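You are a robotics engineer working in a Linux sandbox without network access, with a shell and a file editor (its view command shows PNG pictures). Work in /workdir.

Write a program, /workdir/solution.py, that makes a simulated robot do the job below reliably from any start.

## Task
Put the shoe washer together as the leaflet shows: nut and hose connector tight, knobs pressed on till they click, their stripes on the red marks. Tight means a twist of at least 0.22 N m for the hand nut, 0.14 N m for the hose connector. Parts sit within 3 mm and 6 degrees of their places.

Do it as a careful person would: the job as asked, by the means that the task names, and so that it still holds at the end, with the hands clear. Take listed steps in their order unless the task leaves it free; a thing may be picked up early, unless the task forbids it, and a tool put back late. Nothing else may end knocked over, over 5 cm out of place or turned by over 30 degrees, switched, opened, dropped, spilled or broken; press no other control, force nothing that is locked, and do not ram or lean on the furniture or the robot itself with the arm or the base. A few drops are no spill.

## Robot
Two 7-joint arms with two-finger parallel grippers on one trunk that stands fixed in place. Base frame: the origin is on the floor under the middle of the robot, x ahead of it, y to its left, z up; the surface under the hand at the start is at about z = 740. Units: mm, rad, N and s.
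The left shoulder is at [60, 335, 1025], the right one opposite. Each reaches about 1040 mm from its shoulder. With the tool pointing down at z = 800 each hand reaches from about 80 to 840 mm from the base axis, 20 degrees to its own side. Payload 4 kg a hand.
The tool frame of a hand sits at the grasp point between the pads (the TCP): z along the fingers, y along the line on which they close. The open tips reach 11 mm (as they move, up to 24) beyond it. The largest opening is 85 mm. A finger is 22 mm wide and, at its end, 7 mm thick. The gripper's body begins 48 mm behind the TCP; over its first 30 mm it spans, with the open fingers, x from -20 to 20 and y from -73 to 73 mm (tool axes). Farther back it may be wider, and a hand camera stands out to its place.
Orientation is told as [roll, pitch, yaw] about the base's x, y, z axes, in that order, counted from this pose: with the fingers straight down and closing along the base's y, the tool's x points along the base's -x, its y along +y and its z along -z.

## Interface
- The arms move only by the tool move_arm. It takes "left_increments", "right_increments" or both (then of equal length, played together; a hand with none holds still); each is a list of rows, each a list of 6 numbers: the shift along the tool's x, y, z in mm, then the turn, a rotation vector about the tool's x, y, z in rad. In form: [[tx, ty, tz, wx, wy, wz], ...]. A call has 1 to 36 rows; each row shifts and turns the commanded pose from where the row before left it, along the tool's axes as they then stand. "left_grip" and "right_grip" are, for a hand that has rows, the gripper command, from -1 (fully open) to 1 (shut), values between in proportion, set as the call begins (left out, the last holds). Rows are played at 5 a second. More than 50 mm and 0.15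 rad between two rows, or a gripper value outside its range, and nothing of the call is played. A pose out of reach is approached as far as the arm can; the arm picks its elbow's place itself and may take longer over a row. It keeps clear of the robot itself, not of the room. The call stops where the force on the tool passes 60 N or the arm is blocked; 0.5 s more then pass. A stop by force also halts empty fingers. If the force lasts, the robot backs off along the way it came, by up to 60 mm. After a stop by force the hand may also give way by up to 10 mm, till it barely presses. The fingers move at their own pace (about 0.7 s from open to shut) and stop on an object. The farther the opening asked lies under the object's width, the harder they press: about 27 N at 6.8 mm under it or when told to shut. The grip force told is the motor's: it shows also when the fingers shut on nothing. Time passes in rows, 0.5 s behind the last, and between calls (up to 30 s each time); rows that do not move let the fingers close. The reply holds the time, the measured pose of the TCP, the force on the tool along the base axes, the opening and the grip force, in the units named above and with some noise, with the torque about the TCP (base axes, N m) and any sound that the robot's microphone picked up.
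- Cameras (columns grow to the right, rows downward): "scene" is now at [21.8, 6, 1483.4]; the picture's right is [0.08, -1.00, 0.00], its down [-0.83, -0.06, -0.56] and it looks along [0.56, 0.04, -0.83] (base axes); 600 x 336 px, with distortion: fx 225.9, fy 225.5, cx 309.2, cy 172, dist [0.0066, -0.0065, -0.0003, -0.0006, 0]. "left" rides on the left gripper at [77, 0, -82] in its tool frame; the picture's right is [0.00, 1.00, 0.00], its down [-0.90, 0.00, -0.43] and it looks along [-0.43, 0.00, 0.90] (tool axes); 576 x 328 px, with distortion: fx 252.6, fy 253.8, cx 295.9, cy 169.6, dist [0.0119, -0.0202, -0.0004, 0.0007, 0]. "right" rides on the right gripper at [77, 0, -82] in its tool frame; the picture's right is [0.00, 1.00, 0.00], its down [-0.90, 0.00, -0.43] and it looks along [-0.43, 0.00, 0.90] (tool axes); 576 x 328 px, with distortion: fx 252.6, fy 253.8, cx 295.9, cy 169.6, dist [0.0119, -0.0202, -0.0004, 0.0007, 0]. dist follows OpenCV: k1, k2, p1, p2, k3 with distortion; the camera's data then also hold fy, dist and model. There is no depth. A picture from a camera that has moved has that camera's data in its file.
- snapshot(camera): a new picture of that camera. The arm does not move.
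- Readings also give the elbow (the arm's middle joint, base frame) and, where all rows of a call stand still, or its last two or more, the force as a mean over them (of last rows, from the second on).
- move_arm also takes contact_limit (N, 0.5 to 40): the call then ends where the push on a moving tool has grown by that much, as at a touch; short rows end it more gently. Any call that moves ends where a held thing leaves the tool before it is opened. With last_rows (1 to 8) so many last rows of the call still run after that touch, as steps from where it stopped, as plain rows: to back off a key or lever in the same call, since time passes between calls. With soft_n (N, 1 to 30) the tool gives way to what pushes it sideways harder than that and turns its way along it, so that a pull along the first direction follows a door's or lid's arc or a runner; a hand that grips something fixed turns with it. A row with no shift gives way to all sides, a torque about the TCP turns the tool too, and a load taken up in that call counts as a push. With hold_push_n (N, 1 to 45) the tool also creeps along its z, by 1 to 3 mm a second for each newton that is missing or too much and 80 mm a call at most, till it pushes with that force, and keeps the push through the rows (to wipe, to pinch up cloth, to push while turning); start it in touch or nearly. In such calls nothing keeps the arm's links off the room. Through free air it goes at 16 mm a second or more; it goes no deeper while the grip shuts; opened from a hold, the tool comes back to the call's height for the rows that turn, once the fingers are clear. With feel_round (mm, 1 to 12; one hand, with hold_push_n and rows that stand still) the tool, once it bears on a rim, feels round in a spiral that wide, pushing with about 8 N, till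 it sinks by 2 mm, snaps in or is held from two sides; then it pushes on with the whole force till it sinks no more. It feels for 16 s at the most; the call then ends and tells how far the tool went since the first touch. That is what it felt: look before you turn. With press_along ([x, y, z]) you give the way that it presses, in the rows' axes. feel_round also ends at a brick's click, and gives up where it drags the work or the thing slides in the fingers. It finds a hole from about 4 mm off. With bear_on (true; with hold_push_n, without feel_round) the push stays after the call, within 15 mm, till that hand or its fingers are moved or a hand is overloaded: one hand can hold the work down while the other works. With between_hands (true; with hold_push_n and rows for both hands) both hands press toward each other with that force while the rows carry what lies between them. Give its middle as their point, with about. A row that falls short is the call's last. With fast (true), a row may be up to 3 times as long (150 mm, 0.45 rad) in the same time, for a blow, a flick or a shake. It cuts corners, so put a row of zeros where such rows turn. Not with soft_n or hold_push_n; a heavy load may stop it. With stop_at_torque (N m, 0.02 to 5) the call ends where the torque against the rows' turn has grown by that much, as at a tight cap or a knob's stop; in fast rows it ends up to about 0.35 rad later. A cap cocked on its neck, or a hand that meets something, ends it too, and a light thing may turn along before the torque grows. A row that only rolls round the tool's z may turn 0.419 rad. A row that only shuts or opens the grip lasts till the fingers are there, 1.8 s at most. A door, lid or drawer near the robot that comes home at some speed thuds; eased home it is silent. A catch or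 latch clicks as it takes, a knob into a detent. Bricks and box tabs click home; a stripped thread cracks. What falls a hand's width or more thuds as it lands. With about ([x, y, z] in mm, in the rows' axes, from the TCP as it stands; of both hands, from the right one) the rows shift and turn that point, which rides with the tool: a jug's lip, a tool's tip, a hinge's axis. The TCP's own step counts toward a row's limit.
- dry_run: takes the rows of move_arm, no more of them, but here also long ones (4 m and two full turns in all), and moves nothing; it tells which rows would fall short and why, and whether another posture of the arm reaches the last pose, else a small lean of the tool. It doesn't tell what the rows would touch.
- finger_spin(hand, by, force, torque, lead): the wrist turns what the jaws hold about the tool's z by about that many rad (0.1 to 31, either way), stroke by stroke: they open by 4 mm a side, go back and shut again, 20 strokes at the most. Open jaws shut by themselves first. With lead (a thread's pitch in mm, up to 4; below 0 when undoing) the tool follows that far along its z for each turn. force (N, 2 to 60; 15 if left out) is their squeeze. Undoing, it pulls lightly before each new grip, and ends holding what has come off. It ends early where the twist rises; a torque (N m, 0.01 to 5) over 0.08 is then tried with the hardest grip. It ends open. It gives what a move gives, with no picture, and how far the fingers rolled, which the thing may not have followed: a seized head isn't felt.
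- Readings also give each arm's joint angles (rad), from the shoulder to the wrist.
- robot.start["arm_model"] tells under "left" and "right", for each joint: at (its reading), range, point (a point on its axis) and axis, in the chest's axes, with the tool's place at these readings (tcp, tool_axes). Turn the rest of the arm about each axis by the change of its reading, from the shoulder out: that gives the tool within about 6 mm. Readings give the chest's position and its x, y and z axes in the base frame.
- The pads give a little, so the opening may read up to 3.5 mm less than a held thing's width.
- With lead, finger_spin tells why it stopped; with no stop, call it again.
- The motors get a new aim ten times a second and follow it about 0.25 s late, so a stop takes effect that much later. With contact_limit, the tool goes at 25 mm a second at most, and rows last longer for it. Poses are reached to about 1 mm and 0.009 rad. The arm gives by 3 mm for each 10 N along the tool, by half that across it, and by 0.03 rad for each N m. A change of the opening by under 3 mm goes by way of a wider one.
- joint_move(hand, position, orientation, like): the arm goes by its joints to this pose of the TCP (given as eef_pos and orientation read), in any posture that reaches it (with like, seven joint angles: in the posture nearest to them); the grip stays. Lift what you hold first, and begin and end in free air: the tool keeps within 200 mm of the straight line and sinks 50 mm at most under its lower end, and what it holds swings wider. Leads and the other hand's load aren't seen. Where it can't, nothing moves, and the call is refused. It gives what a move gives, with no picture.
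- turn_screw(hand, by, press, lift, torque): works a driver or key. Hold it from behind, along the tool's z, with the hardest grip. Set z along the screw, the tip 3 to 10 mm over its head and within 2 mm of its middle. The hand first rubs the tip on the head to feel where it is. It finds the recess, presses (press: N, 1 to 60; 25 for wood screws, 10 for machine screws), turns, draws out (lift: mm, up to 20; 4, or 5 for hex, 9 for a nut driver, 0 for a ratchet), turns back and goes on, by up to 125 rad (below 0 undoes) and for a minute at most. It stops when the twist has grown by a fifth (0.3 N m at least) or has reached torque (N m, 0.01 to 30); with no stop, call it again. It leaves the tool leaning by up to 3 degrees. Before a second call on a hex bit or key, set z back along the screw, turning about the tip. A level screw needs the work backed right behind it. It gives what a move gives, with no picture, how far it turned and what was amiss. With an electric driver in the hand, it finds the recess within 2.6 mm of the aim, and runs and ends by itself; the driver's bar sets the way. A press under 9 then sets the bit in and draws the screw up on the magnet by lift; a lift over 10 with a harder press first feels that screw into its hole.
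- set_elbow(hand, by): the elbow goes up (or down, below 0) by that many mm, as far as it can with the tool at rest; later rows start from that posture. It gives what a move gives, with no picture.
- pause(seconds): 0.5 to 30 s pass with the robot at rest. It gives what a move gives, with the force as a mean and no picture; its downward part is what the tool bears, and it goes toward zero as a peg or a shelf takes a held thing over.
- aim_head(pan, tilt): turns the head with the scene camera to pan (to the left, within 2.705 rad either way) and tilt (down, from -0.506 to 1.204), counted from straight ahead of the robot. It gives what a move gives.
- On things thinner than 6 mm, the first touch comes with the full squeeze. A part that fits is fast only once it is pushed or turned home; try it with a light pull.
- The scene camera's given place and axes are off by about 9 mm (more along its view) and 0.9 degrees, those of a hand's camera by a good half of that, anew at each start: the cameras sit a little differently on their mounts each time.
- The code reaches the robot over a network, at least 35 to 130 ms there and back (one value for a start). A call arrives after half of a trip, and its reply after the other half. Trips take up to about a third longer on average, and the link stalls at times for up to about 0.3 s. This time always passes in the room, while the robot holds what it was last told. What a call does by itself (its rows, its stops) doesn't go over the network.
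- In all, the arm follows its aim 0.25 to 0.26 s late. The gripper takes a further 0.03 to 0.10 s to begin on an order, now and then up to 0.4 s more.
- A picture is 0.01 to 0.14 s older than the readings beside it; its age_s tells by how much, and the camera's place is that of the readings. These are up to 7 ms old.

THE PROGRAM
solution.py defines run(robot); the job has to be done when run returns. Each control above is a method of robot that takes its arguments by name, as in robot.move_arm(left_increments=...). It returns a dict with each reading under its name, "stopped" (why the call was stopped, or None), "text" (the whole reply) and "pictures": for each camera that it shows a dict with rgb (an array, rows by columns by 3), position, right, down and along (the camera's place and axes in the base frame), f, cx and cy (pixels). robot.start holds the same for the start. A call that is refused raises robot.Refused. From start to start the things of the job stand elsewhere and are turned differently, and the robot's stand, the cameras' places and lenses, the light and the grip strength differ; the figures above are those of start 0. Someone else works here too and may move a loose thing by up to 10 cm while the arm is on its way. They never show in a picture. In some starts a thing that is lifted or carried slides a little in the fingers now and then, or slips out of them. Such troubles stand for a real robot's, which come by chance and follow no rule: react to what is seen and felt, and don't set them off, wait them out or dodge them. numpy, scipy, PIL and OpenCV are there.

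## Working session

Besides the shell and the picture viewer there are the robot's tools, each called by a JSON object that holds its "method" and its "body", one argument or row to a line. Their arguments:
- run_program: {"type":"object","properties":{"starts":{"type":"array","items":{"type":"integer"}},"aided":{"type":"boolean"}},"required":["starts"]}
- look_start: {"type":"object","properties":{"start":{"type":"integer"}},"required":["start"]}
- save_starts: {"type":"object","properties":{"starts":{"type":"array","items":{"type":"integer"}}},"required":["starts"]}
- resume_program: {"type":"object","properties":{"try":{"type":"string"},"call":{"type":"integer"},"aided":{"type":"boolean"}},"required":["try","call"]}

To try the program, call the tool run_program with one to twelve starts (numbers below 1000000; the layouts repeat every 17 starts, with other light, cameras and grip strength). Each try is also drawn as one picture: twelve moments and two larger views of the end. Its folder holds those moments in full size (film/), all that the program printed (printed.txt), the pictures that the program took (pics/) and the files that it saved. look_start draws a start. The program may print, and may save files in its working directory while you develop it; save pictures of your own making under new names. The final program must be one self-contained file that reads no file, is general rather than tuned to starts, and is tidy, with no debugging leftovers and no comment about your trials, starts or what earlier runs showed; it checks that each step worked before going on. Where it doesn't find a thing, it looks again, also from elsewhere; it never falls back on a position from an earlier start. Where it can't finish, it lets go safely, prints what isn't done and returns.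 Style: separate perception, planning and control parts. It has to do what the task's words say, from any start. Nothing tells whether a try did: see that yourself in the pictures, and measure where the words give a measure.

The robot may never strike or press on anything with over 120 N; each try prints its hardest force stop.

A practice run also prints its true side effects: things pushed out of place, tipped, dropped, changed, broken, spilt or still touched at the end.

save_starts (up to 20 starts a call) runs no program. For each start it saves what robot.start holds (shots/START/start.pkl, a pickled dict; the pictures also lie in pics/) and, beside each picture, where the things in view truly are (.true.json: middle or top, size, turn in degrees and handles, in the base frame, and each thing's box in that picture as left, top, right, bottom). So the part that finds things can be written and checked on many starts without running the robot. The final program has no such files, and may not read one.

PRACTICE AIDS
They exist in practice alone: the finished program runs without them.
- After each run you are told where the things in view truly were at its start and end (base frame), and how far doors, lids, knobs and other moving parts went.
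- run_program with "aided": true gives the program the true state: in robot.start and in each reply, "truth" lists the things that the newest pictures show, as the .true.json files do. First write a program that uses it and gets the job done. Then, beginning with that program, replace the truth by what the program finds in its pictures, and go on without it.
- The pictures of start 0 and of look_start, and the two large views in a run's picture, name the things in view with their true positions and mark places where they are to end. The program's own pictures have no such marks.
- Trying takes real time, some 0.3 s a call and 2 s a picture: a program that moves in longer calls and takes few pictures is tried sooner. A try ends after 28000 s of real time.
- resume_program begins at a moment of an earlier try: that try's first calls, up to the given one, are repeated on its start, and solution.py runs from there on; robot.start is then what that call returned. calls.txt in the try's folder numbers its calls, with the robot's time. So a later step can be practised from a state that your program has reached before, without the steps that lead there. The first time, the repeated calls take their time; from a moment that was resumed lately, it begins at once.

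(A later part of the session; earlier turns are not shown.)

```bash
cd /workdir; cat src/75_fitting.py
```

```text
# ======================================================================================
# Control: putting a held part in
# ======================================================================================

# Shifts and turns to try in turn when a part meets the rim of its place.
NUDGES = [nudge((x, y, 0, 0, 0, angle)) for x, y, angle in (
    (0, 0, 0), (0.9, 0, 0.05), (-0.9, 0, -0.05), (0, 0.9, -0.05), (0, -0.9, 0.05),
    (1.4, 1.4, 0), (-1.4, -1.4, 0), (-1.4, 1.4, 0), (1.4, -1.4, 0))]


class Site:
    """A held part's way into its seat.  Heights are those of the part above the seat."""

    def __init__(self, hand, washer, placing):
        self.hand, self.seat, self.drop = hand, placing.seat, placing.drop
        self.home, self.hold, self.width = washer @ placing.goal, hand.load.pose, hand.opening
        self.offset = np.eye(4)

    def tool(self, height, offset=None):
        return raised(self.home @ (self.offset if offset is None else offset), height) @ inverse(self.hold)

    @property
    def height(self):
        return (self.hand.pose @ self.hold - self.home)[2, 3]

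    def line_up(self, height, offset):
        """Holds the part at a height over the seat; from lower down it is first drawn straight up."""
        self.offset = offset
        if self.height < height - 3:
            self.hand.go(raised(self.hand.aim, height - self.height), 20)
        self.hand.settle(self.tool(height), self.hold[:3, 3])

    def lower(self, height, force):
        """Lowers the part to a height or till it pushes with a force; True for the latter."""
        touched = self.hand.go(self.tool(height), 12, still=2, touching=True, contact_limit=force)
        note("lower", None, to=height, at=self.height, touched=touched, F=self.hand.force, M=self.hand.torque, off=step_between(self.home, self.hand.pose @ self.hold) * (1, 1, 1, 57, 57, 57))  #DEBUG
        return touched


def slide_on(site):
    """Threads a part on the spindle and takes it down as far as the hand can go."""
    square = SPINDLE_TOP - site.seat.pose[2, 3]
    turns = [turn(z=angle) for angle in (0.25, -0.25, 0.5, -0.5, 0.78)] if site.seat.kind.symmetry else []
    for offset in (*NUDGES[:5], *turns, *NUDGES[5:]):
        site.line_up(site.seat.entry + 4, offset)
        for _ in range(4):
            if not site.lower(site.drop - 1, 6) or site.height < site.drop + 3:
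                return True
            if site.height > square - 6:
                break
            # It rubs on the spindle: yield to the side that it is pushed to.
            site.offset = shift(*site.hand.force * (0.15, 0.15, 0) @ site.home[:3, :3]) @ site.offset
        else:
            return site.height < MOST_DROP
    return False


def set_down(site):
    """Lowers a part into a holder, or on the table, till it stands."""
    for offset in NUDGES if site.seat.way == "set" else NUDGES[:1]:
        site.line_up(site.seat.entry + 4 if site.seat.way == "set" else 15, offset)
        site.lower(-2.5 if site.seat.way == "set" else -10, 3)
        if site.height < 3 or site.seat.way == "rest":
            return True
    return False


def press_on(site):
    """Presses a knob on its shaft till it clicks, or else holds against a light pull."""
    hand = site.hand
    for offset in NUDGES:
        site.line_up(site.seat.entry + 3, offset @ turn(z=-heading(offset)))
        hand.heard = ""
        site.lower(-3, 9)
        if site.height > 6:
            continue
        for _ in range(3):
            if "snap" in hand.heard or "click" in hand.heard:
                hand.go(site.tool(site.height), touching=True)
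                return True
            site.lower(-6, 10)
        pulled = hand.go(site.tool(4), 3, touching=True, contact_limit=2.5)
        if pulled and site.height < 2.5:
            return True
    return False


def rail_offset(kind, out, along, skew, lead):
    """A plate shifted outward and along the wall, and turned off it about its leading edge."""
    edge = shift(-20 * lead, kind.solids[1].middle[1])
    return shift(-along * lead, out) @ edge @ turn(z=-skew * lead) @ inverse(edge)


def slot_in(site):
    """Slides a plate into its rail.

    The slot has next to no play, but its back and sides stand higher than its lips.  So the plate is
    brought over the lips edge first, laid against back and side, and only then lowered.
    """
    hand, kind = site.hand, site.seat.kind
    gate = (RAIL_LIPS + RAIL_TOP) / 2 - RAIL_FOOT
    for lead, more, deeper in ((1, 0, 0), (-1, 0.8, 0), (1, 1.5, -1.5), (-1, 1.5, 1.5)):
        def offset(out, along, skew):
            return rail_offset(kind, out, along, skew, lead)

        site.line_up(gate + 9, offset(-4 - more, -2.5 - more, 0.21))
        if site.lower(gate + deeper, 3):
            continue
        way = [offset(out + more, along, skew) for out, along, skew in (
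            (-2, -2.5 - more, 0.21), (0.5, -2.5 - more, 0.21), (0.5, -0.5, 0.21), (0.5, 1.8 + more, 0.21),
            (0.5, 1.8 + more, 0.14), (1, 1.8 + more, 0.07), (1, 1.8 + more, 0), (2, 1.5 + more, 0))]
        hand.follow([site.tool(gate + deeper, step) for step in way], still=2, touching=True)
        note("laid", None, F=hand.force, M=hand.torque)  #DEBUG
        site.offset = offset(1.5 + more, 1 + more, 0)
        if site.lower(gate - 10, 5):
            continue
        site.offset = np.eye(4)
        if site.lower(gate - 35, 6) or norm(hand.torque) > 0.33:
            continue
        for _ in range(4):
            if not site.lower(-3, 7) or site.height < 2.5:
                return True
            site.offset = shift(*hand.force * (0.12, 0.12, 0) @ site.home[:3, :3]) @ site.offset
    return False


class Thread:
    """Turns a part on a thread, stroke by stroke, about the upright through it."""

    def __init__(self, site, room):
        self.site, self.hand = site, site.hand
        self.height, self.angle = max(site.height, 0), 0.0
        self.low, self.high = (self._free_angle(room, way) for way in (-1, 1))

    def tool(self, angle, height):
        return self.site.tool(height, self.site.offset @ turn(z=angle))

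    def _free_angle(self, room, way):
        """How far the hand can turn one way, with the part both up and down."""
        angles = way * np.arange(0.1, 2.5, 0.1)
        poses = np.array([[self.tool(angle, height) for height in (self.height, 0)] for angle in angles])
        rolls = room.arm.roll(poses[:, 0])
        free = (room.arm.strain(poses).max(1) < 0.9) & (room.clearance(poses).min(1) > 1)
        free &= abs(np.diff(rolls, prepend=room.arm.roll(self.tool(0, 0)))) < 1
        count = int(np.cumprod(free).sum())
        while count > 4 and not self.hand.can_follow(poses[:count, 0]):
            count = count * 2 // 3
        return angles[max(count, 4) - 1]

    def _turn_to(self, end, pace, lead, **options):
        """Turns by `pace` a row and sinks by `lead` a turn; True if a limit stopped it."""
        def height(angle):
            return max(0, self.height + lead * (angle - self.angle) / (2 * np.pi))

        angles = np.linspace(self.angle, end, int(abs(end - self.angle) / pace) + 2)[1:]
        stopped = self.hand.follow([self.tool(angle, height(angle)) for angle in angles], touching=True, **options)
        if stopped:
            middle = (self.angle + end) / 2
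            end = middle + heading(self.hand.pose @ inverse(self.tool(middle, 0)))
        self.height, self.angle = height(end), end
        return stopped

    def twist(self):
        """The twist with which the part resists being turned home, in N m."""
        arm = (self.hand.pose - self.site.home)[:3, 3] / 1000
        return (self.hand.torque + np.cross(arm, self.hand.force))[2]

    def stroke(self):
        """Turns to the end of the hand's range; True if the part began to resist."""
        return self._turn_to(self.low, 0.14, self.site.seat.lead, stop_at_torque=0.1)

    def regrip(self):
        """Lets go, turns back by whole sides of the part, and grips again."""
        side = 2 * np.pi / (self.site.seat.kind.symmetry or 60)
        self.hand.grip(round(self.site.width) + RELEASE)
        self._turn_to(self.angle + max((self.high - self.angle) // side, 1) * side, 0.3, 0, still=1, fast=True)
        self.hand.grip(0)

    def tighten(self):
        """Turns on by small steps; True once the twist that is wanted holds."""
        seat = self.site.seat
        while self.angle > self.low - 0.05:
            self._turn_to(self.angle - (0.12 if self.twist() < 0.5 * seat.twist else 0.05), 0.14, seat.lead, still=1)
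            twists = [self.twist()]
            while len(twists) < 4 and np.mean(twists) > seat.twist - 0.02:
                self.hand.follow([], still=1, touching=True)
                twists.append(self.twist())
            note("tighten", None, angle=self.angle, height=self.height, twists=twists, F=self.hand.force)  #DEBUG
            if len(twists) == 4 and np.mean(twists) >= seat.twist:
                return True
            if max(twists) < 0.06:
                break
        return False


def screw_home(site, room):
    """Turns a part that is on its thread till it is tight; True if it got so."""
    hand = site.hand
    thread, hand.load = Thread(site, room), None
    left = 2 * np.pi * (2 + 1.5 * site.seat.travel / site.seat.lead)
    note("thread", None, low=thread.low, high=thread.high, height=thread.height)  #DEBUG
    while left > 0 and hand.opening > site.width - 6:
        start = thread.angle
        resisted = thread.stroke()
        note("stroke", None, resisted=resisted, angle=thread.angle, height=thread.height, z=site.height, F=hand.force, M=hand.torque, w=hand.opening)  #DEBUG
        if resisted and thread.tighten():
            return True
        left -= max(start - thread.angle, 0.5)
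        if thread.angle < thread.low + 0.3:
            thread.regrip()
    return False


def set_on_thread(site):
    """Lowers a part over its stud till it bears on the thread."""
    for offset in NUDGES:
        site.line_up(site.seat.entry + 3, offset)
        if site.lower(0, 3) and site.height < site.seat.travel + 1.5:
            site.hand.go(site.tool(site.height), touching=True)
            return True
    return False


FITTINGS = {"slide": slide_on, "screw": set_on_thread, "rail": slot_in, "click": press_on, "set": set_down, "rest": set_down}
```

```bash
cd /workdir; cat src/80_job.py
```

```text
# ======================================================================================
# Control: the job
# ======================================================================================

class Unfinished(Exception):
    """The job can't go on."""


class Job:
    SURVEY_FLOOR = 285.0    # nothing on the table is as high as this

    def __init__(self, robot):
        self.hands = [Hand(robot, side) for side in SIDES]
        self.first_views = [hand.view(robot.start["pictures"][hand.side]) for hand in self.hands]
        for view in self.first_views:
            view.camera.balance([view])
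        self.scene = Scene(locate_washer(self.first_views))
        self.planner = Planner(self.scene, [hand.arm for hand in self.hands])

    # ---- moving about

    def room(self, hand, opening=None):
        return Room(hand.arm, self.planner.obstacles(hand.arm), max(hand.opening, opening or 0), hand.load)

    def travel(self, hand, pose, opening=None, onward=()):
        """Takes a hand to a pose, if there is a way and the arm can also go `onward` from there."""
        for other in self.hands:
            if other is not hand and pose is not hand.arm.rest:
                self.park(other)
        for way in itertools.islice(self.room(hand, opening).routes(hand.aim, pose), 4):
            if hand.can_follow([*way, *onward]):
                hand.follow(way, still=1, opening=opening)
                return True
        note("no way", pose, side=hand.side)  #DEBUG
        return False

    def park(self, hand):
        if gap(hand.aim, hand.arm.rest)[0] > 20 and not self.travel(hand, hand.arm.rest):
            raise Setback(f"the {hand.side} hand found no way to its rest")

    # ---- looking

    def look_at(self, target, distance, hands=None, **wishes):
        """A view of a point, by the first of the hands that can take one; None if none can."""
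        side = np.sign(target[1])
        for hand in hands or sorted(self.hands, key=lambda hand: norm(hand.aim[:2, 3] - target[:2]) - 300 * side * hand.arm.sign):
            for pose in viewpoints(self.room(hand, FULL_OPENING), target, distance, hand.aim, **wishes)[:9:2]:
                if self.travel(hand, pose, FULL_OPENING if hand.load is None and hand.aim[2, 3] > TABLE_HEIGHT + 280 else None):
                    view = hand.look()
                    keep(self, hand, "at")  #DEBUG
                    return view
        return None

    def look_round(self, target, distance, count=2, **wishes):
        """Views of a point from several directions."""
        views = []
        for _ in range(count):
            view = self.look_at(target, distance, earlier=[view.eye for view in views], **wishes)
            views += [view] if view else []
        return views

    def study_washer(self, hand):
        """Views of the tub from three sides, by which a camera is calibrated and the washer measured."""
        for _ in range(3):
            target = self.scene.washer[:3, 3] + 150 * UP
            views = [self.look_at(target, 290, [hand], roll=roll, wish=apply(turn(z=side) @ turn(y=0.4), UP), floor=self.SURVEY_FLOOR)
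                     for roll, side in ((1.7, 4.2), (0, 2.1), (-1.7, 0))]
            views = [view for view in views if view]
            fit = calibrate(views, locate_rails(views, self.scene.washer)) if len(views) > 1 else None
            note("calibrated", fit and fit.pose, share=fit and fit.share)  #DEBUG
            if fit and fit.share > 0.8:
                self.scene.washer = fit.pose
                return views
            hand.camera.mount = np.eye(4)
            wide = self.look_round(np.array([480, 0, TABLE_HEIGHT]), 520, hands=[hand], floor=self.SURVEY_FLOOR)
            self.scene.washer = locate_washer([*wide, *self.first_views])
        raise Unfinished("the washer wasn't found")

    def survey(self, hand, offset=(0, 0), roll=None):
        """Views of a hand's side of the table."""
        middle, across = self.scene.washer[:3, 3] + (*offset, 0), (215, 430, 640) if hand.side == "left" else (-50, -270, -480)
        spots = [(x, y) for number, y in enumerate(across) for x in (230, 30, -160)[::(-1) ** number]]
        views = [self.look_at(middle + (x, y, 0), 450, [hand], roll=roll, floor=self.SURVEY_FLOOR) for x, y in spots]
        return [view for view in views if view]

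    def get_bearings(self):
        for hand in self.hands:
            self.park(hand)
        tub_views, views = [], []
        for hand in self.hands:
            tub_views += self.study_washer(hand)
            own = self.survey(hand)
            hand.camera.balance(own)
            views += own
        self.scene.orient(views, tub_views)
        self.scene.seek_missing(views)
        self.search(views=views)

    def search_rounds(self, place):
        """Batches of views: round a place, into and behind the washer, then twice over the whole table."""
        middle = self.scene.washer[:3, 3]
        if place is not None:
            yield self.look_round(np.r_[place[:2], TABLE_HEIGHT + 40], 400, 3)
        yield [*self.look_round(middle + 60 * UP, 400),
               *(view for y in (-110, 130) for view in self.look_round(middle + (330, y, 0), 420, 1))]
        for offset, roll in (((50, 40), 1.6), ((-40, -50), -1.6)):
            for hand in self.hands:
                yield self.survey(hand, offset, roll)

    def search(self, place=None, views=()):
        """Looks for the missing parts, from more and more places."""
        rounds, views = self.search_rounds(place), [*views]
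        while self.scene.missing():
            note("SEARCH", None, missing=[kind.name for kind in self.scene.missing()], place=place)  #DEBUG
            fresh = next(rounds, None)
            if fresh is None:
                return
            views += fresh
            self.scene.forget_gone(fresh)
            self.scene.seek_missing(views)

    def inspect(self, part):
        """Takes a close look at a part from two sides, and seeks it if it isn't there."""
        place, views = part.middle, self.look_round(part.middle, 290 if part.kind.is_long else 240)
        if views:
            self.scene.reassess(part, views)
        if part not in self.scene.loose:
            self.scene.seek_missing(views)
            self.search(place, views)

    # ---- picking up

    def choose(self, seats):
        """The plans for the next part of a step."""
        kind = seats[0].kind
        if len(self.scene.parts(kind)) < len(seats):
            self.search()
        for _ in range(2 * len(seats)):
            unsure = [part for part in self.scene.parts(kind) if not part.views and not self.scene.stands_free(part)]
            if unsure:
                self.inspect(unsure[0])
        if not self.scene.parts(kind):
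            raise Setback(f"no {kind.name} was found")
        plans = self.planner.direct_plans(seats) or self.planner.twisting_plans(seats) or self.planner.relay_plans(seats)
        if not plans:
            for part in self.scene.parts(kind):
                self.inspect(part)
            raise Setback(f"no {kind.name} can be gripped")
        return plans

    def approach(self, plans):
        """Takes a hand over the first of the plans that its arm really reaches."""
        refused = []
        for plan in plans:
            if len(refused) < 8 and all(plan.arm is not other.arm or sum(gap(plan.tool, other.tool) / np.array([40, 0.4])) > 1
                                        for other in refused):
                hand = next(hand for hand in self.hands if hand.arm is plan.arm)
                if self.travel(hand, plan.hover, plan.opening, [plan.tool]):
                    return hand, plan
                refused.append(plan)
        raise Setback("no way leads to the part")

    def pick_up(self, seats):
        """Grips a part for one of the seats; gives the hand and the seat."""
        hand, plan = self.approach(self.choose(seats))
        part = plan.part
        for _ in range(3):
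            note("plan " + part.kind.name, plan.tool, side=hand.side, cost=plan.cost, slant=np.degrees(slant(plan.tool)), opening=plan.opening, seat=plan.seat.pose[:3, 3], way=plan.seat.way)  #DEBUG
            view, seen_from = hand.look(), hand.pose
            keep(self, hand, "hover")  #DEBUG
            if not self.scene.confirm(part, view):
                self.inspect(part)
                raise Setback(f"the {part.kind.name} wasn't where it had been")
            for gone in self.scene.forget_gone([view]):
                self.search(gone.middle, [view])
            hand, plan = self.approach(self.planner.plans([part], [plan.seat], [hand.arm], plan.tool, [plan.twist]))
            if gap(seen_from, hand.pose)[0] < 40 and not self.scene.missing():
                break
        self.grasp(hand, plan)
        return hand, plan.seat

    def grasp(self, hand, plan):
        part = plan.part
        hand.settle(lifted(plan.tool, [30])[0], within=0.8)
        blocked = hand.go(plan.tool, 12, still=1, contact_limit=5) and gap(hand.pose, plan.tool)[0] > 3
        if not blocked:
            error = step_between(plan.tool, hand.pose) * (1, 0, 1, 0, 1, 0)
            hand.grip(0)
        note("grip", None, blocked=blocked, opening=hand.opening, width=plan.width, F=hand.force, M=hand.torque, off=step_between(plan.tool, hand.pose) * (1, 1, 1, 57, 57, 57))  #DEBUG
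        if blocked or abs(hand.opening - plan.width) > 4.5:
            hand.grip(plan.opening)
            hand.go(plan.hover, 20)
            self.inspect(part)
            raise Setback(f"the fingers missed the {part.kind.name}")
        hand.load = Part(part.kind, inverse(plan.tool @ nudge(error)) @ turned(part.pose, plan.twist))
        self.scene.loose.remove(part)

    # ---- putting in

    def carry(self, hand, seats):
        """Brings the held part over one of the seats, measures both, and gives the way in."""
        for _ in range(3):
            placings = self.planner.placings(hand.arm, hand.load, hand.opening, seats, hand.aim)
            for placing in placings[:12:1 + len(placings) // 8]:
                site = Site(hand, self.scene.washer, placing)
                if self.travel(hand, site.tool(placing.seat.entry + ABOVE_MOUTH), onward=[site.tool(placing.drop)]):
                    break
            else:
                return None
            view, held = hand.look(), Part(hand.load.kind, hand.pose @ hand.load.pose)
            keep(self, hand, "held")  #DEBUG
            fit = fit_held(view, held, hand.pose, self.scene.bodies())
            note("held " + held.kind.name, None, share=fit.share, slip=step_between(np.eye(4), inverse(hand.pose) @ fit.pose @ inverse(hand.load.pose)) * (1, 1, 1, 57, 57, 57), doubt=fit.doubt * (1, 1, 1, 57, 57, 57), slant=np.degrees(slant(hand.pose)), drop=placing.drop, w=hand.opening)  #DEBUG
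            hand.load.pose = inverse(hand.pose) @ fit.pose
            if placing.seat.way != "rest":
                self.scene.track_washer(view, [Part(held.kind, fit.pose)])
            site = Site(hand, self.scene.washer, placing)
            cost, site.drop = (result[0] for result in place_costs(
                hand.arm, self.planner.obstacles(hand.arm), placing.seat, site.tool(0)[None], hand.opening))
            if np.isfinite(cost) and gap(held.pose, fit.pose)[1] < 0.06:
                return site
        return None

    def put_in(self, hand, seats):
        """Puts the held part in one of the seats; False if it is still in the hand."""
        for _ in range(2):
            site = self.carry(hand, seats)
            if site is None:
                return False
            if FITTINGS[site.seat.way](site):
                self.finish(hand, site)
                return True
            hand.go(site.tool(site.seat.entry + ABOVE_MOUTH), 12)
        return False

    def finish(self, hand, site):
        """Tightens a part that is on a thread, and leaves the part in its seat."""
        room = Room(hand.arm, self.planner.obstacles(hand.arm), hand.opening + RELEASE)
        if site.seat.way == "screw" and not screw_home(site, room):
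            self.scene.loose.append(Part(site.seat.kind, raised(site.home, site.seat.travel / 2)))
            raise Setback(f"the {site.seat.kind.name} didn't draw tight")
        self.leave(hand, site)

    def leave(self, hand, site):
        """Lets go of a part that is in, draws back and checks that it stayed."""
        seat, pose = site.seat, site.home @ site.offset
        gripped = hand.aim
        hand.let_go()
        hand.rise(max(HOVER, seat.entry + 50 - site.height), still=1)
        if seat.way == "rest":
            self.scene.loose.append(Part(seat.kind, pose))
            return
        self.scene.filled[seat] = inverse(self.scene.washer) @ turned(site.home, heading(site.offset))
        error = self.check_seat(seat, hand)
        for _ in range(3 if seat.way == "click" else 0):
            if error is not None and abs(error[5]) > deg(2.5):
                gripped = self.twist_knob(hand, seat, gripped, -error[5])
                error = self.check_seat(seat, hand)
        if not in_place(seat, error):
            del self.scene.filled[seat]
            self.search(pose[:3, 3])
            raise Setback(f"the {seat.kind.name} isn't in its place")

    def check_seat(self, seat, hand):
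        """How far a part is off its seat; if one view says that it is off, more are taken."""
        views = [hand.look()]
        keep(self, hand, "seated")  #DEBUG
        self.scene.track_washer(views[0])
        error = self.scene.seat_error(seat, views)
        if not in_place(seat, error):
            views += self.look_round(apply(self.scene.washer @ self.scene.filled[seat], (0, 0, seat.kind.height)), 260, hands=[hand])
            error = self.scene.seat_error(seat, views)
        return error

    def twist_knob(self, hand, seat, gripped, angle):
        """Turns a knob that is on its shaft; `gripped` is the tool's pose at it, and the new one is given back."""
        axis = frame(apply(self.scene.washer, seat.pose[:3, 3]))
        if not self.travel(hand, lifted(gripped, [40])[0], seat.kind.widths[0] + 14):
            raise Setback("no way leads to the knob")
        hand.go(gripped, 12, still=1, contact_limit=5)
        hand.grip(0)
        hand.follow([axis @ turn(z=angle * share) @ inverse(axis) @ gripped for share in eased(0, abs(angle))], 2, touching=True)
        hand.let_go()
        hand.rise(HOVER, still=1)
        return gripped

    def put_down(self, hand):
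        """Stands or lays the held part on the table, or failing that lets go of it as low as the hand can get."""
        held = Part(hand.load.kind, hand.pose @ hand.load.pose)
        if not any(self.put_in(hand, self.planner.resting_places(hand.arm, held, lying)) for lying in (False, True)):
            hand.go(raised(hand.aim, -self.room(hand).heights(hand.aim)[0]), 12, contact_limit=3)
            hand.let_go()

    # ---- the whole

    def fill_one(self, seats):
        hand, seat = self.pick_up(seats)
        gripped, goal = hand.aim, inverse(self.scene.washer) @ hand.pose @ hand.load.pose
        if hand.rise(8, contact_limit=10):
            hand.go(gripped, touching=True)
            if seat.way == "screw" and norm((goal - seat.pose)[:2, 3]) < 4:
                self.finish(hand, Site(hand, self.scene.washer, Placing(0, seat, turned(seat.pose, heading(goal)), 0)))
                return
            hand.let_go()
            raise Setback(f"the {seat.kind.name} is held fast")
        hand.rise(62)
        if not self.put_in(hand, [seat]) and not (len(seats) > 1 and self.put_in(hand, seats)):
            raise Setback(f"the {seat.kind.name} didn't go in")

    def recover(self):
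        """Frees the hands, lifts them clear and finds what has gone astray."""
        for hand in self.hands:
            if gap(hand.aim, hand.arm.rest)[0] > 20:
                if hand.load is None and hand.width < hand.opening:
                    hand.let_go()
                if self.room(hand).clearance(hand.aim) < 10:
                    hand.rise(60, contact_limit=12)
                place = hand.pose[:3, 3]
                if hand.load is not None:
                    self.put_down(hand)
                self.search(place)

    def fill(self, step):
        """Fills the seats of one of the leaflet's steps."""
        tries, upset = 7 + 3 * len(step), False
        tries = 3 + 2 * len(step)  #DEBUG
        while self.scene.vacant(step):
            if tries == 0: note("SKIP STEP"); self.recover(); self.scene.filled.update({seat: seat.pose for seat in self.scene.vacant(step)}); SKIPPED.append(step); return  #DEBUG
            if tries == 0:
                raise Unfinished(f"the {step[0].kind.name} couldn't be fitted")
            tries -= 1
            try:
                if upset:
                    self.recover()
                    upset = False
                self.fill_one(self.scene.vacant(step))
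            except Setback as setback:
                print(f"Trying again: {setback}.")
                upset = True

    def check_all(self):
        """Looks the washer over, and takes the parts that are no longer in place off the list."""
        views = self.look_round(apply(self.scene.washer, (60, 0, TUB_TOP)), 330, 3)
        for view in views:
            self.scene.track_washer(view)
        for seat in [seat for seat in self.scene.filled if seat.way != "slide"]:
            if self.scene.seat_error(seat, views) is None:
                del self.scene.filled[seat]

    def assemble(self):
        self.get_bearings()
        for _ in range(2):
            for step in self.scene.steps:
                self.fill(step)
            self.check_all()
            if SKIPPED: return  #DEBUG
            if not self.scene.vacant():
                break

    def withdraw(self):
        """Ends with empty hands, clear of everything."""
        for hand in self.hands:
            for _ in range(3):
                try:
                    if hand.load is not None:
                        self.put_down(hand)
                    if hand.width < hand.opening - 2:
                        hand.let_go()
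                    if self.room(hand).clearance(hand.aim) < 10:
                        hand.rise(60, contact_limit=12)
                    self.park(hand)
                    break
                except Setback as setback:
                    print(f"Withdrawing: {setback}.")


def in_place(seat, error):
    return error is not None and norm(error[:2]) < 2.7 and abs(error[2]) < 4


def run(robot):
    job = Job(robot)
    try:
        job.assemble()
    except (Unfinished, Setback, robot.Refused) as reason:
        print(f"Stopping: {reason}.")
    job.withdraw()
    vacant = job.scene.vacant()
    print("Not fitted: " + ", ".join(seat.kind.name for seat in vacant) + "." if vacant else "The shoe washer is together.")
```

```bash
cd /workdir; cat src/00_head.py src/10_geometry.py src/20_shapes.py
```

```text
"""Puts the shoe washer together as its leaflet shows.

The file has five parts: geometry, the shapes of the things, perception, planning and control.
Lengths are in mm, angles in rad, and a pose is a 4 x 4 matrix in the base frame.
"""
import itertools
from contextlib import contextmanager
from dataclasses import dataclass, field
from functools import cached_property, lru_cache, partial

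import cv2
import numpy as np
from scipy import ndimage
from scipy.optimize import linear_sum_assignment
from scipy.spatial.transform import Rotation

SIDES = ("left", "right")
UP = np.array([0.0, 0.0, 1.0])
deg = np.radians
# ======================================================================================
# Geometry
# ======================================================================================

def frame(position=(0, 0, 0), rotation=None):
    pose = np.eye(4)
    pose[:3, 3] = position
    if rotation is not None:
        pose[:3, :3] = rotation
    return pose


def shift(x=0.0, y=0.0, z=0.0):
    return frame((x, y, z))


def turn(x=0.0, y=0.0, z=0.0):
    """The pose that turns by the rotation vector (x, y, z)."""
    return frame(rotation=cv2.Rodrigues(np.array([x, y, z], float))[0])


def nudge(step):
    """The pose of a shift and a rotation vector, given as six numbers."""
    return shift(*step[:3]) @ turn(*step[3:6])


def inverse(pose):
    return frame(-pose[:3, :3].T @ pose[:3, 3], pose[:3, :3].T)


def apply(pose, points):
    return np.asarray(points, float) @ pose[:3, :3].T + pose[:3, 3]


def step_between(start, end):
    """Shift and rotation vector from one pose to another, in the axes of the first."""
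    delta = inverse(start) @ end
    return np.r_[delta[:3, 3], Rotation.from_matrix(delta[:3, :3]).as_rotvec()]


def gap(first, second):
    """Distance and angle between two poses."""
    step = step_between(first, second)
    return norm(step[:3]), norm(step[3:])


def blend(start, end, share):
    return start @ nudge(step_between(start, end) * share)


def raised(pose, height):
    return shift(z=height) @ pose


def turned(poses, angle):
    """Poses turned about the upright, each where it is."""
    result = turn(z=angle) @ poses
    result[..., :3, 3] = poses[..., :3, 3]
    return result


def norm(vectors):
    return np.sqrt(dot(vectors, vectors))


def unit(vectors):
    return vectors / np.maximum(norm(vectors), 1e-9)[..., None]


def dot(first, second):
    return np.einsum("...i,...i->...", first, second)


def wrap(angle, period=2 * np.pi):
    return (angle + period / 2) % period - period / 2


def heading(pose):
    return np.arctan2(pose[1, 0], pose[0, 0])


def lean(pose):
    """Angle between a pose's z axis and straight up."""
    return np.arccos(np.clip(pose[2, 2], -1, 1))


def swing(source, target):
    """The least rotation, as a pose, that takes one direction to another."""
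    axis = np.cross(source, target)
    return turn(*unit(axis) * np.arctan2(norm(axis), dot(source, target)))


def ramp(values, low, high):
    """0 at `low`, 1 at `high`, and a straight line between."""
    return np.clip((values - low) / (high - low), 0, 1)


def rounded_outline(half_x, half_y, corner):
    count = int(np.ceil(2.2 * np.sqrt(corner))) + 1
    points = []
    for quarter, signs in enumerate(((1, 1), (-1, 1), (-1, -1), (1, -1))):
        angles = (quarter + np.linspace(0, 1, count)) * np.pi / 2
        middle = np.multiply(signs, (half_x - corner, half_y - corner))
        points += list(middle + corner * np.c_[np.cos(angles), np.sin(angles)])
    points = np.array(points)
    return points[norm(points - np.roll(points, 1, 0)) > 1e-6]


class Prism:
    """A convex outline, drawn out along z from `low` to `high`."""

    def __init__(self, outline, low, high):
        self.outline, self.low, self.high = outline, low, high
        self.sides = np.roll(outline, -1, 0) - outline
        self.outward = unit(np.c_[self.sides[:, 1], -self.sides[:, 0], np.zeros(len(outline))])
        self.normals = np.vstack([self.outward, UP, -UP])
        self.offsets = np.r_[dot(self.outward[:, :2], outline), high, -low]
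        self.corners = np.vstack([np.c_[outline, np.full(len(outline), z)] for z in (low, high)])

    def crossing(self, origin, rays):
        """Where rays enter and leave, and the faces they do it through."""
        slope = rays @ self.normals.T
        reach = (self.offsets - self.normals @ origin) / np.where(abs(slope) < 1e-9, 1e-9, slope)
        entering = np.where(slope <= -1e-9, reach, -np.inf)
        leaving = np.where(slope > -1e-9, reach, np.inf)
        return entering.max(1), leaving.min(1), entering.argmax(1), leaving.argmin(1)

    def rim(self, height, spacing):
        """Points round the outline at a height, and the outline's direction at each."""
        ends = np.cumsum(norm(self.sides))
        count = max(8, int(ends[-1] / spacing))
        along = (np.arange(count) + 0.5) * ends[-1] / count
        side = np.searchsorted(ends, along)
        direction = unit(self.sides[side])
        points = self.outline[side] + self.sides[side] - direction * (ends[side] - along)[:, None]
        return np.c_[points, np.full(count, height)], np.c_[direction, np.zeros(count)]

    def uprights(self, eye, spacing):
        """Points on the upright edges that show from `eye`: sharp corners and the contour."""
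        facing = self.offsets[:-2] < self.outward @ eye
        sharp = dot(self.outward, np.roll(self.outward, 1, 0)) < 0.75
        shown = (facing != np.roll(facing, 1)) | (sharp & facing)
        count = max(1, int((self.high - self.low) / spacing))
        heights = self.low + (np.arange(count) + 0.5) * (self.high - self.low) / count
        points = np.c_[np.repeat(self.outline[shown], count, 0), np.tile(heights, shown.sum())]
        return points, np.tile(UP, (len(points), 1))


class Solid:
    """An upright block with rounded corners, or a regular prism, maybe with a hole from above.

    `hole` is (half x, half y, corner radius, depth).  `edges` names the edges that are crisp
    enough to measure by: t(op), b(ottom), u(pright) and h(ole).
    """

    def __init__(self, colour, half, z, at=(0, 0), corner=0.0, hole=None, spin=0.0, sides=None,
                 edges="tbuh"):
        self.colour, self.half, self.z, self.corner, self.edges = colour, half, z, corner, edges
        self.place = turn(z=spin) @ shift(*at)
        self.hole = hole
        if sides:
            angles = np.arange(sides) * 2 * np.pi / sides
            outline = half[0] * np.c_[np.cos(angles), np.sin(angles)]
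        else:
            outline = rounded_outline(*half, corner)
        self.outer = Prism(self._placed(outline), *z)
        self.inner = hole and Prism(self._placed(rounded_outline(*hole[:3])), z[1] - hole[3], z[1] + 1)
        self.middle = apply(self.place, (0, 0, np.mean(z)))
        self.radius = norm(self.outer.corners - self.middle).max()

    def _placed(self, outline):
        return outline @ self.place[:2, :2].T + self.place[:2, 3]

    def hit(self, origin, rays):
        """Distance along each ray to this solid (inf for a miss) and the normal there."""
        enter, leave, face, _ = self.outer.crossing(origin, rays)
        normals = self.outer.normals[face]
        if self.inner:
            hole_enter, hole_leave, _, hole_face = self.inner.crossing(origin, rays)
            through = (hole_enter <= enter) & (enter < hole_leave)
            enter = np.where(through, hole_leave, enter)
            normals = np.where(through[:, None], -self.inner.normals[hole_face], normals)
        return np.where((enter < leave - 1e-6) & (enter > 0), enter, np.inf), normals

    def distance(self, points):
        """Signed distance of points from this solid."""
        local = abs((points[..., :2] - self.place[:2, 3]) @ self.place[:2, :2])

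        def across(half_x, half_y, corner):
            x, y = local[..., 0] - half_x + corner, local[..., 1] - half_y + corner
            return np.hypot(np.maximum(x, 0), np.maximum(y, 0)) + np.minimum(np.maximum(x, y), 0) - corner

        flat = across(*self.half, self.corner)
        if self.hole:
            floor = self.z[1] - self.hole[3]
            flat = np.maximum(flat, np.minimum(-across(*self.hole[:3]), points[..., 2] - floor))
        tall = abs(points[..., 2] - np.mean(self.z)) - np.ptp(self.z) / 2
        return np.hypot(np.maximum(flat, 0), np.maximum(tall, 0)) + np.minimum(np.maximum(flat, tall), 0)

    def edge_points(self, eye, spacing):
        found = [(np.zeros((0, 3)), np.zeros((0, 3)))]
        if "t" in self.edges:
            found.append(self.outer.rim(self.z[1], spacing))
        if "b" in self.edges:
            found.append(self.outer.rim(self.z[0], spacing))
        if "u" in self.edges:
            found.append(self.outer.uprights(eye, spacing))
        if "h" in self.edges and self.inner:
            found.append(self.inner.rim(self.z[1], spacing))
        return np.vstack([points for points, _ in found]), np.vstack([along for _, along in found])


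def cylinder(colour, radius, z, **more):
    return Solid(colour, (radius, radius), z, corner=radius, **more)


def block(colour, x, y, z, **more):
    return Solid(colour, (np.ptp(x) / 2, np.ptp(y) / 2), z, at=(np.mean(x), np.mean(y)), **more)


@lru_cache
def corners_of(solids):
    return np.vstack([solid.outer.corners for solid in solids])


@dataclass(eq=False)
class Body:
    """Solids that stand somewhere together."""
    solids: tuple
    pose: np.ndarray

    def cast(self, origin, rays):
        """Distance to the first solid that each ray meets, its index (-1: none) and its normal."""
        origin, rays = apply(inverse(self.pose), origin), rays @ self.pose[:3, :3]
        depth, index, normals = np.full(len(rays), np.inf), np.full(len(rays), -1), np.zeros_like(rays)
        for number, solid in enumerate(self.solids):
            offset = solid.middle - origin
            near = np.flatnonzero(offset @ offset - (rays @ offset) ** 2 < solid.radius ** 2)
            if len(near):
                reach, normal = solid.hit(origin, rays[near])
                first = reach < depth[near]
                depth[near[first]], index[near[first]], normals[near[first]] = reach[first], number, normal[first]
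        return depth, index, normals @ self.pose[:3, :3].T

    def distance(self, points):
        local = apply(inverse(self.pose), points)
        return np.min([solid.distance(local) for solid in self.solids], axis=0)

    def corners(self):
        return apply(self.pose, corners_of(self.solids))

    @property
    def bounds(self):
        corners = self.corners()
        return corners.min(0), corners.max(0)


def first_hit(bodies, origin, rays):
    return np.min([np.full(len(rays), np.inf)] + [body.cast(origin, rays)[0] for body in bodies], axis=0)
# ======================================================================================
# The shapes of the things
# ======================================================================================

# The washer's frame lies on the table under the spindle, with x toward the console.
TUB_INSIDE, TUB_OUTSIDE, TUB_FLOOR, TUB_TOP = 151.7, 156.0, 60.0, 234.0
SPINDLE_SEAT, SPINDLE_TOP, STUD_TOP = 64.0, 209.0, 228.0
RAIL_FOOT, RAIL_LIPS, RAIL_TOP = 84.0, 214.7, 220.5
SLOT_FRONT, SLOT_BACK, SLOT_HALF = 140.0, 146.1, 20.6
CONSOLE_TOP, CONSOLE_SEAT, FITTINGS_TOP = 234.0, 235.0, 246.0
SHAFTS, HOLDER, INLET = ((190.0, 100.0), (190.0, 36.0)), (190.0, -33.0), (190.0, -100.0)
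RAILS = tuple((number * np.pi / 4, "green" if number % 4 == 2 else "pale") for number in range(8))


def rail_solids(angle, colour):
    def piece(x, y, top):
        return block(colour, x, y, (TUB_FLOOR, top), spin=angle, edges="t")

    return [piece((SLOT_BACK, TUB_INSIDE), (-24, 24), RAIL_TOP),
            piece((SLOT_FRONT, SLOT_BACK), (SLOT_HALF, 24), RAIL_TOP),
            piece((SLOT_FRONT, SLOT_BACK), (-24, -SLOT_HALF), RAIL_TOP),
            piece((137, SLOT_FRONT), (13.6, 24), RAIL_LIPS),
            piece((137, SLOT_FRONT), (-24, -13.6), RAIL_LIPS),
            piece((120.2, SLOT_BACK), (-23.8, 23.8), RAIL_FOOT)]


WASHER_CORE = (
    cylinder("casing", TUB_OUTSIDE, (0, TUB_TOP), edges="h", hole=(TUB_INSIDE,) * 3 + (TUB_TOP - TUB_FLOOR + 1,)),
    cylinder("casing", 159, (0, 40), edges=""),
    cylinder("pale", TUB_INSIDE, (TUB_FLOOR - 1, TUB_FLOOR), edges=""),
    block("casing", (158, 222), (-130, 130), (0, CONSOLE_TOP - 3), corner=6, edges=""),
    block("white", (158, 222), (-130, 130), (CONSOLE_TOP - 3, CONSOLE_TOP), corner=6, edges=""),
    cylinder("steel", 22, (TUB_FLOOR, SPINDLE_SEAT), edges="t"),
    Solid("steel", (7.5, 7.5), (SPINDLE_SEAT, SPINDLE_TOP), corner=2.5, edges=""),
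    cylinder("steel", 4, (SPINDLE_TOP, STUD_TOP), edges=""),
    *(cylinder("steel", 3, (CONSOLE_TOP, FITTINGS_TOP - 2), at=at, edges="") for at in SHAFTS),
    Solid("pale", (21.5, 21.5), (CONSOLE_TOP, FITTINGS_TOP - 0.3), at=HOLDER, corner=8, hole=(19.3, 19.3, 5, 13),
          edges="th"),
    cylinder("brass", 5.1, (CONSOLE_TOP, FITTINGS_TOP - 0.8), at=INLET, edges="tu"))
WASHER = (
    *WASHER_CORE,
    *(block("red", (x + 17.5, x + 25), (y - 1.2, y + 1.2), (CONSOLE_TOP, CONSOLE_TOP + 0.2), edges="t")
      for x, y in SHAFTS),
    *(solid for rail in RAILS for solid in rail_solids(*rail)))
WASHER_HULL = (
    *WASHER_CORE,
    *(block(colour, (front, TUB_INSIDE), (-24, 24), (TUB_FLOOR, top), spin=angle)
      for angle, colour in RAILS for front, top in ((137, RAIL_TOP), (120, RAIL_FOOT))))

# The furniture.  The table's frame lies on its top, the leaflet's under the lower edge of its sheet.
TABLE_HEIGHT = 740.0
TABLE = (block("table", (-350, 350), (-600, 600), (-30, 0), edges="t"),)
WALL = (block("wall", (345, 445), (-1500, 1500), (0, 1500)),)
RACK = (block("wood", (-151, 151), (-35, 35), (0, 8), edges="t"),
        block("wood", (-146, 146), (-29, 29), (8, 39), edges=""))
SHEET = (block("print", (0, 300), (-210, 210), (-3, 0), edges="t"),)
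SHEET_ON_STAND = shift(z=4.7) @ turn(y=-deg(60))
STAND = (block("print", (0, 197), (-210, 210), (0, 5)), block("print", (100, 190), (-170, 170), (5, 165)))


@dataclass(frozen=True, eq=False)
class Kind:
    """A sort of part, in a frame at the middle of its underside as it is fitted."""
    name: str
    solids: tuple
    patch: float            # radius of the patch of its first solid's colour that it is sought by
    widths: tuple           # where it is gripped: a diameter, or the widths of a block along y and x
    tip_floor: float        # the finger tips stay above this height
    symmetry: int           # how often it is the same in a full turn; 0 for a round part
    grip_at: tuple = (0.0, 0.0)

    @property
    def colour(self):
        return self.solids[0].colour

    @property
    def height(self):
        return max(solid.z[1] for solid in self.solids)

    @property
    def is_long(self):
        return self.height > 100

    @cached_property
    def spheres(self):
        """Middles and radii of balls that stand for the part while it is carried."""
        if self.is_long:
            back = max(solid.outer.outline[:, 1].max() for solid in self.solids)
            return np.array([(x, y, z, 7) for z in np.linspace(7, 140, 8)
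                             for x, y in ((-14, back - 6), (14, back - 6), (0, 9 - back))])
        widest = max(self.solids, key=lambda solid: solid.half[0])
        return np.c_[widest.outer.rim(7, 12)[0] * ((1 - 6 / widest.half[0],) * 2 + (1,)),
                     np.full(len(widest.outer.rim(7, 12)[0]), 7)]


def hub(colour, radius):
    return cylinder(colour, radius, (0, 30), hole=(8.5, 8.5, 0, 30), edges="th")


def ring(colour):
    return Kind(f"{colour} brush ring", (hub(colour, 20.1), cylinder(colour, 43, (2, 15), edges="")),
                43, (40,), 18, 4)


DISC = Kind("wash disc", (hub("grey", 22.1), cylinder("grey", 72, (0, 3.2), edges="t"),
                          *(block("grey", (22, 69), (-1.6, 1.6), (3.2, 10.5), spin=number * np.pi / 2, edges="t")
                            for number in range(4))), 72, (45.5,), 13.5, 4)
RINGS = {colour: ring(colour) for colour in ("black", "orange", "yellow")}
SPACER = Kind("spacer", (cylinder("white", 17, (0, 15.5), hole=(11, 11, 11, 16)),), 17, (34.7,), 3, 0)
NUT = Kind("hand nut", (Solid("red", (21, 21), (0, 18), sides=8), Solid("red", (15, 15), (18, 23), sides=8, edges="")),
           21, (42,), 3.5, 8)
BRUSH = Kind("wall brush", (block("blue", (-11, 11), (0.6, 15.7), (145, 170), corner=1.5),
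                            block("blue", (-20, 20), (12, 16), (0, 145)),
                            block("blue", (-11, 11), (4, 12), (0, 145)),
                            block("blue", (-11, 11), (-6, 4), (0, 3), edges=""),
                            block("bristle", (-10, 10), (-16, 4), (9, 142), edges="")),
             11, (16, 23), 152.5, 1, (0, 8.1))
FILTER = Kind("lint filter", (block("green", (-11, 11), (-4.4, 10.8), (145, 170), corner=1.5),
                              block("green", (-20, 20), (7, 11), (0, 145)),
                              block("green", (-11, 11), (-10.5, 7), (0, 145)),
                              block("mesh", (-9, 9), (-11, -10.5), (6, 139), edges="")),
              11, (16, 23), 152.5, 1, (0, 3.2))
KNOB = Kind("knob", (cylinder("blue", 15.3, (0, 16.6)), block("white", (4.5, 14.5), (-1.25, 1.25), (16.6, 17.6), edges="t")),
            15, (32,), 3, 1)
CUP = Kind("soap cup", (Solid("pink", (18, 18), (0, 35.5), corner=5, hole=(15, 15, 3, 33)),), 19, (36, 36), 17, 4)
CONNECTOR = Kind("hose connector", (cylinder("brass", 14, (0, 13)), cylinder("brass", 7, (13, 33.4), edges="tu"),
                                    cylinder("bore", 4.3, (33.4, 33.5), edges="t")), 14, (28.5,), 2.5, 0)


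class Part(Body):
    def __init__(self, kind, pose):
        super().__init__(kind.solids, pose)
        self.kind, self.views = kind, []    # the close views that its pose comes from

    @property
    def middle(self):
        return apply(self.pose, (0, 0, self.kind.height / 2))


SPINS = 24      # headings that are tried for a round part


@dataclass(frozen=True, eq=False)
class Seat:
    """Where a part belongs on the washer, and how it gets there."""
    kind: Kind
    pose: np.ndarray
    way: str        # slide, screw, rail, click, set, or rest for a place on the table
    mouth: float    # height at which the part's underside first meets the washer
    twist: float = 0.0      # of a thread: the twist to tighten it with, in N m
    lead: float = 0.0       # of a thread: its pitch
    travel: float = 0.0     # of a thread: how far above the seat it takes hold

    @property
    def entry(self):
        """How far above its seat the part is when it first meets the washer."""
        return self.mouth - self.pose[2, 3]

    @property
    def goals(self):
        """The part's poses at the seat, in all the headings that will do."""
        count = {"screw": SPINS, "rest": 1}.get(self.way, self.kind.symmetry or SPINS)
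        return np.array([turned(self.pose, 2 * np.pi * number / count) for number in range(count)])


def rail_seats(kind, colour):
    plate = kind.solids[1].middle[1]
    across = shift((SLOT_FRONT + SLOT_BACK) / 2 - plate, 0, RAIL_FOOT) @ turn(z=-np.pi / 2)
    return [Seat(kind, turn(z=angle) @ across, "rail", TUB_TOP) for angle, rail in RAILS if rail == colour]


def leaflet_steps():
    """The leaflet's steps in their order; the seats of one step may be filled in any order."""
    steps, height = [], SPINDLE_SEAT
    for kind in (DISC, RINGS["black"], SPACER, RINGS["orange"], SPACER, RINGS["yellow"]):
        steps.append([Seat(kind, shift(z=height), "slide", STUD_TOP)])
        height += np.ceil(kind.height)
    return [*steps,
            [Seat(NUT, shift(z=height), "screw", STUD_TOP, twist=0.32, lead=1.25, travel=7.5)],
            rail_seats(BRUSH, "pale"),
            rail_seats(FILTER, "green"),
            [Seat(KNOB, shift(*at, CONSOLE_SEAT), "click", FITTINGS_TOP) for at in SHAFTS],
            [Seat(CUP, shift(*HOLDER, CONSOLE_SEAT), "set", FITTINGS_TOP)],
            [Seat(CONNECTOR, shift(*INLET, CONSOLE_SEAT), "screw", FITTINGS_TOP, twist=0.22, lead=3.0, travel=10.0)]]


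# The hand, in the tool's frame.
FULL_OPENING, PAD_HALF = 85.0, 11.0


def finger_base(opening):
    """y and z of the joint that carries a finger; the fingers reach farther as they close."""
    y = opening / 2 + 7.5
    return y, np.sqrt(57.15 ** 2 - (y - 12.7) ** 2) - 80


def finger_tip(opening):
    return finger_base(opening)[1] + 47.5


@lru_cache
def hand_spheres(opening):
    """Middles and radii of balls that fill the hand and the wrist."""
    (y, z), tip, half = finger_base(opening), finger_tip(opening), opening / 2
    finger = [(x, half + 3.5, tip - 3.5, 3.5) for x in (-7.5, 0, 7.5)]
    finger += [(x, half + 6.5, tip - back, 6.5) for x in (-4.5, 4.5) for back in (11, 21, 31, 41)]
    finger += [(x, *np.add((y, z), share * np.subtract((12.7, -80), (y, z))), 8) for x in (-12, 12) for share in (0, 0.3)]
    finger += [(0, *np.add((y + 10, z - 2), share * np.subtract((57, -76), (y + 10, z - 2))), 14)
               for share in (0, 0.33, 0.67, 1)]
    body = [(x, y, -56, 9) for x in (-12, 12) for y in (-34, -17, 0, 17, 34)] + [(0, y, -82, 24) for y in (-28, 0, 28)]
    body += [(0, 0, -back, 42) for back in (120, 150, 180)] + [(0, 0, -back, 52) for back in (220, 265, 310)]
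    body += [(-43, 0, -92, 17), (-43, 0, -110, 17), (80, 0, -98, 24), (55, 0, -113, 15)]
    body += [(58, y, -153, 28) for y in (-25, 0, 25)]
    return np.vstack([finger, np.multiply(finger, (1, -1, 1, 1)), body])


@lru_cache
def finger_solids(opening):
    """Blocks that cover the fingers as the hand's own camera sees them."""
    (y, z), tip, half = finger_base(opening), finger_tip(opening), opening / 2
    pieces = ((12, (half - 0.5, half + 14), (z, tip + 1)), (15, (half + 2, y + 26), (z - 20, z + 12)),
              (21, (y / 2 - 2, 75), (-82, z + 2)))
    return tuple(block("finger", (-depth, depth), np.multiply(sign, across), along)
                 for sign in (-1, 1) for depth, across, along in pieces)
```

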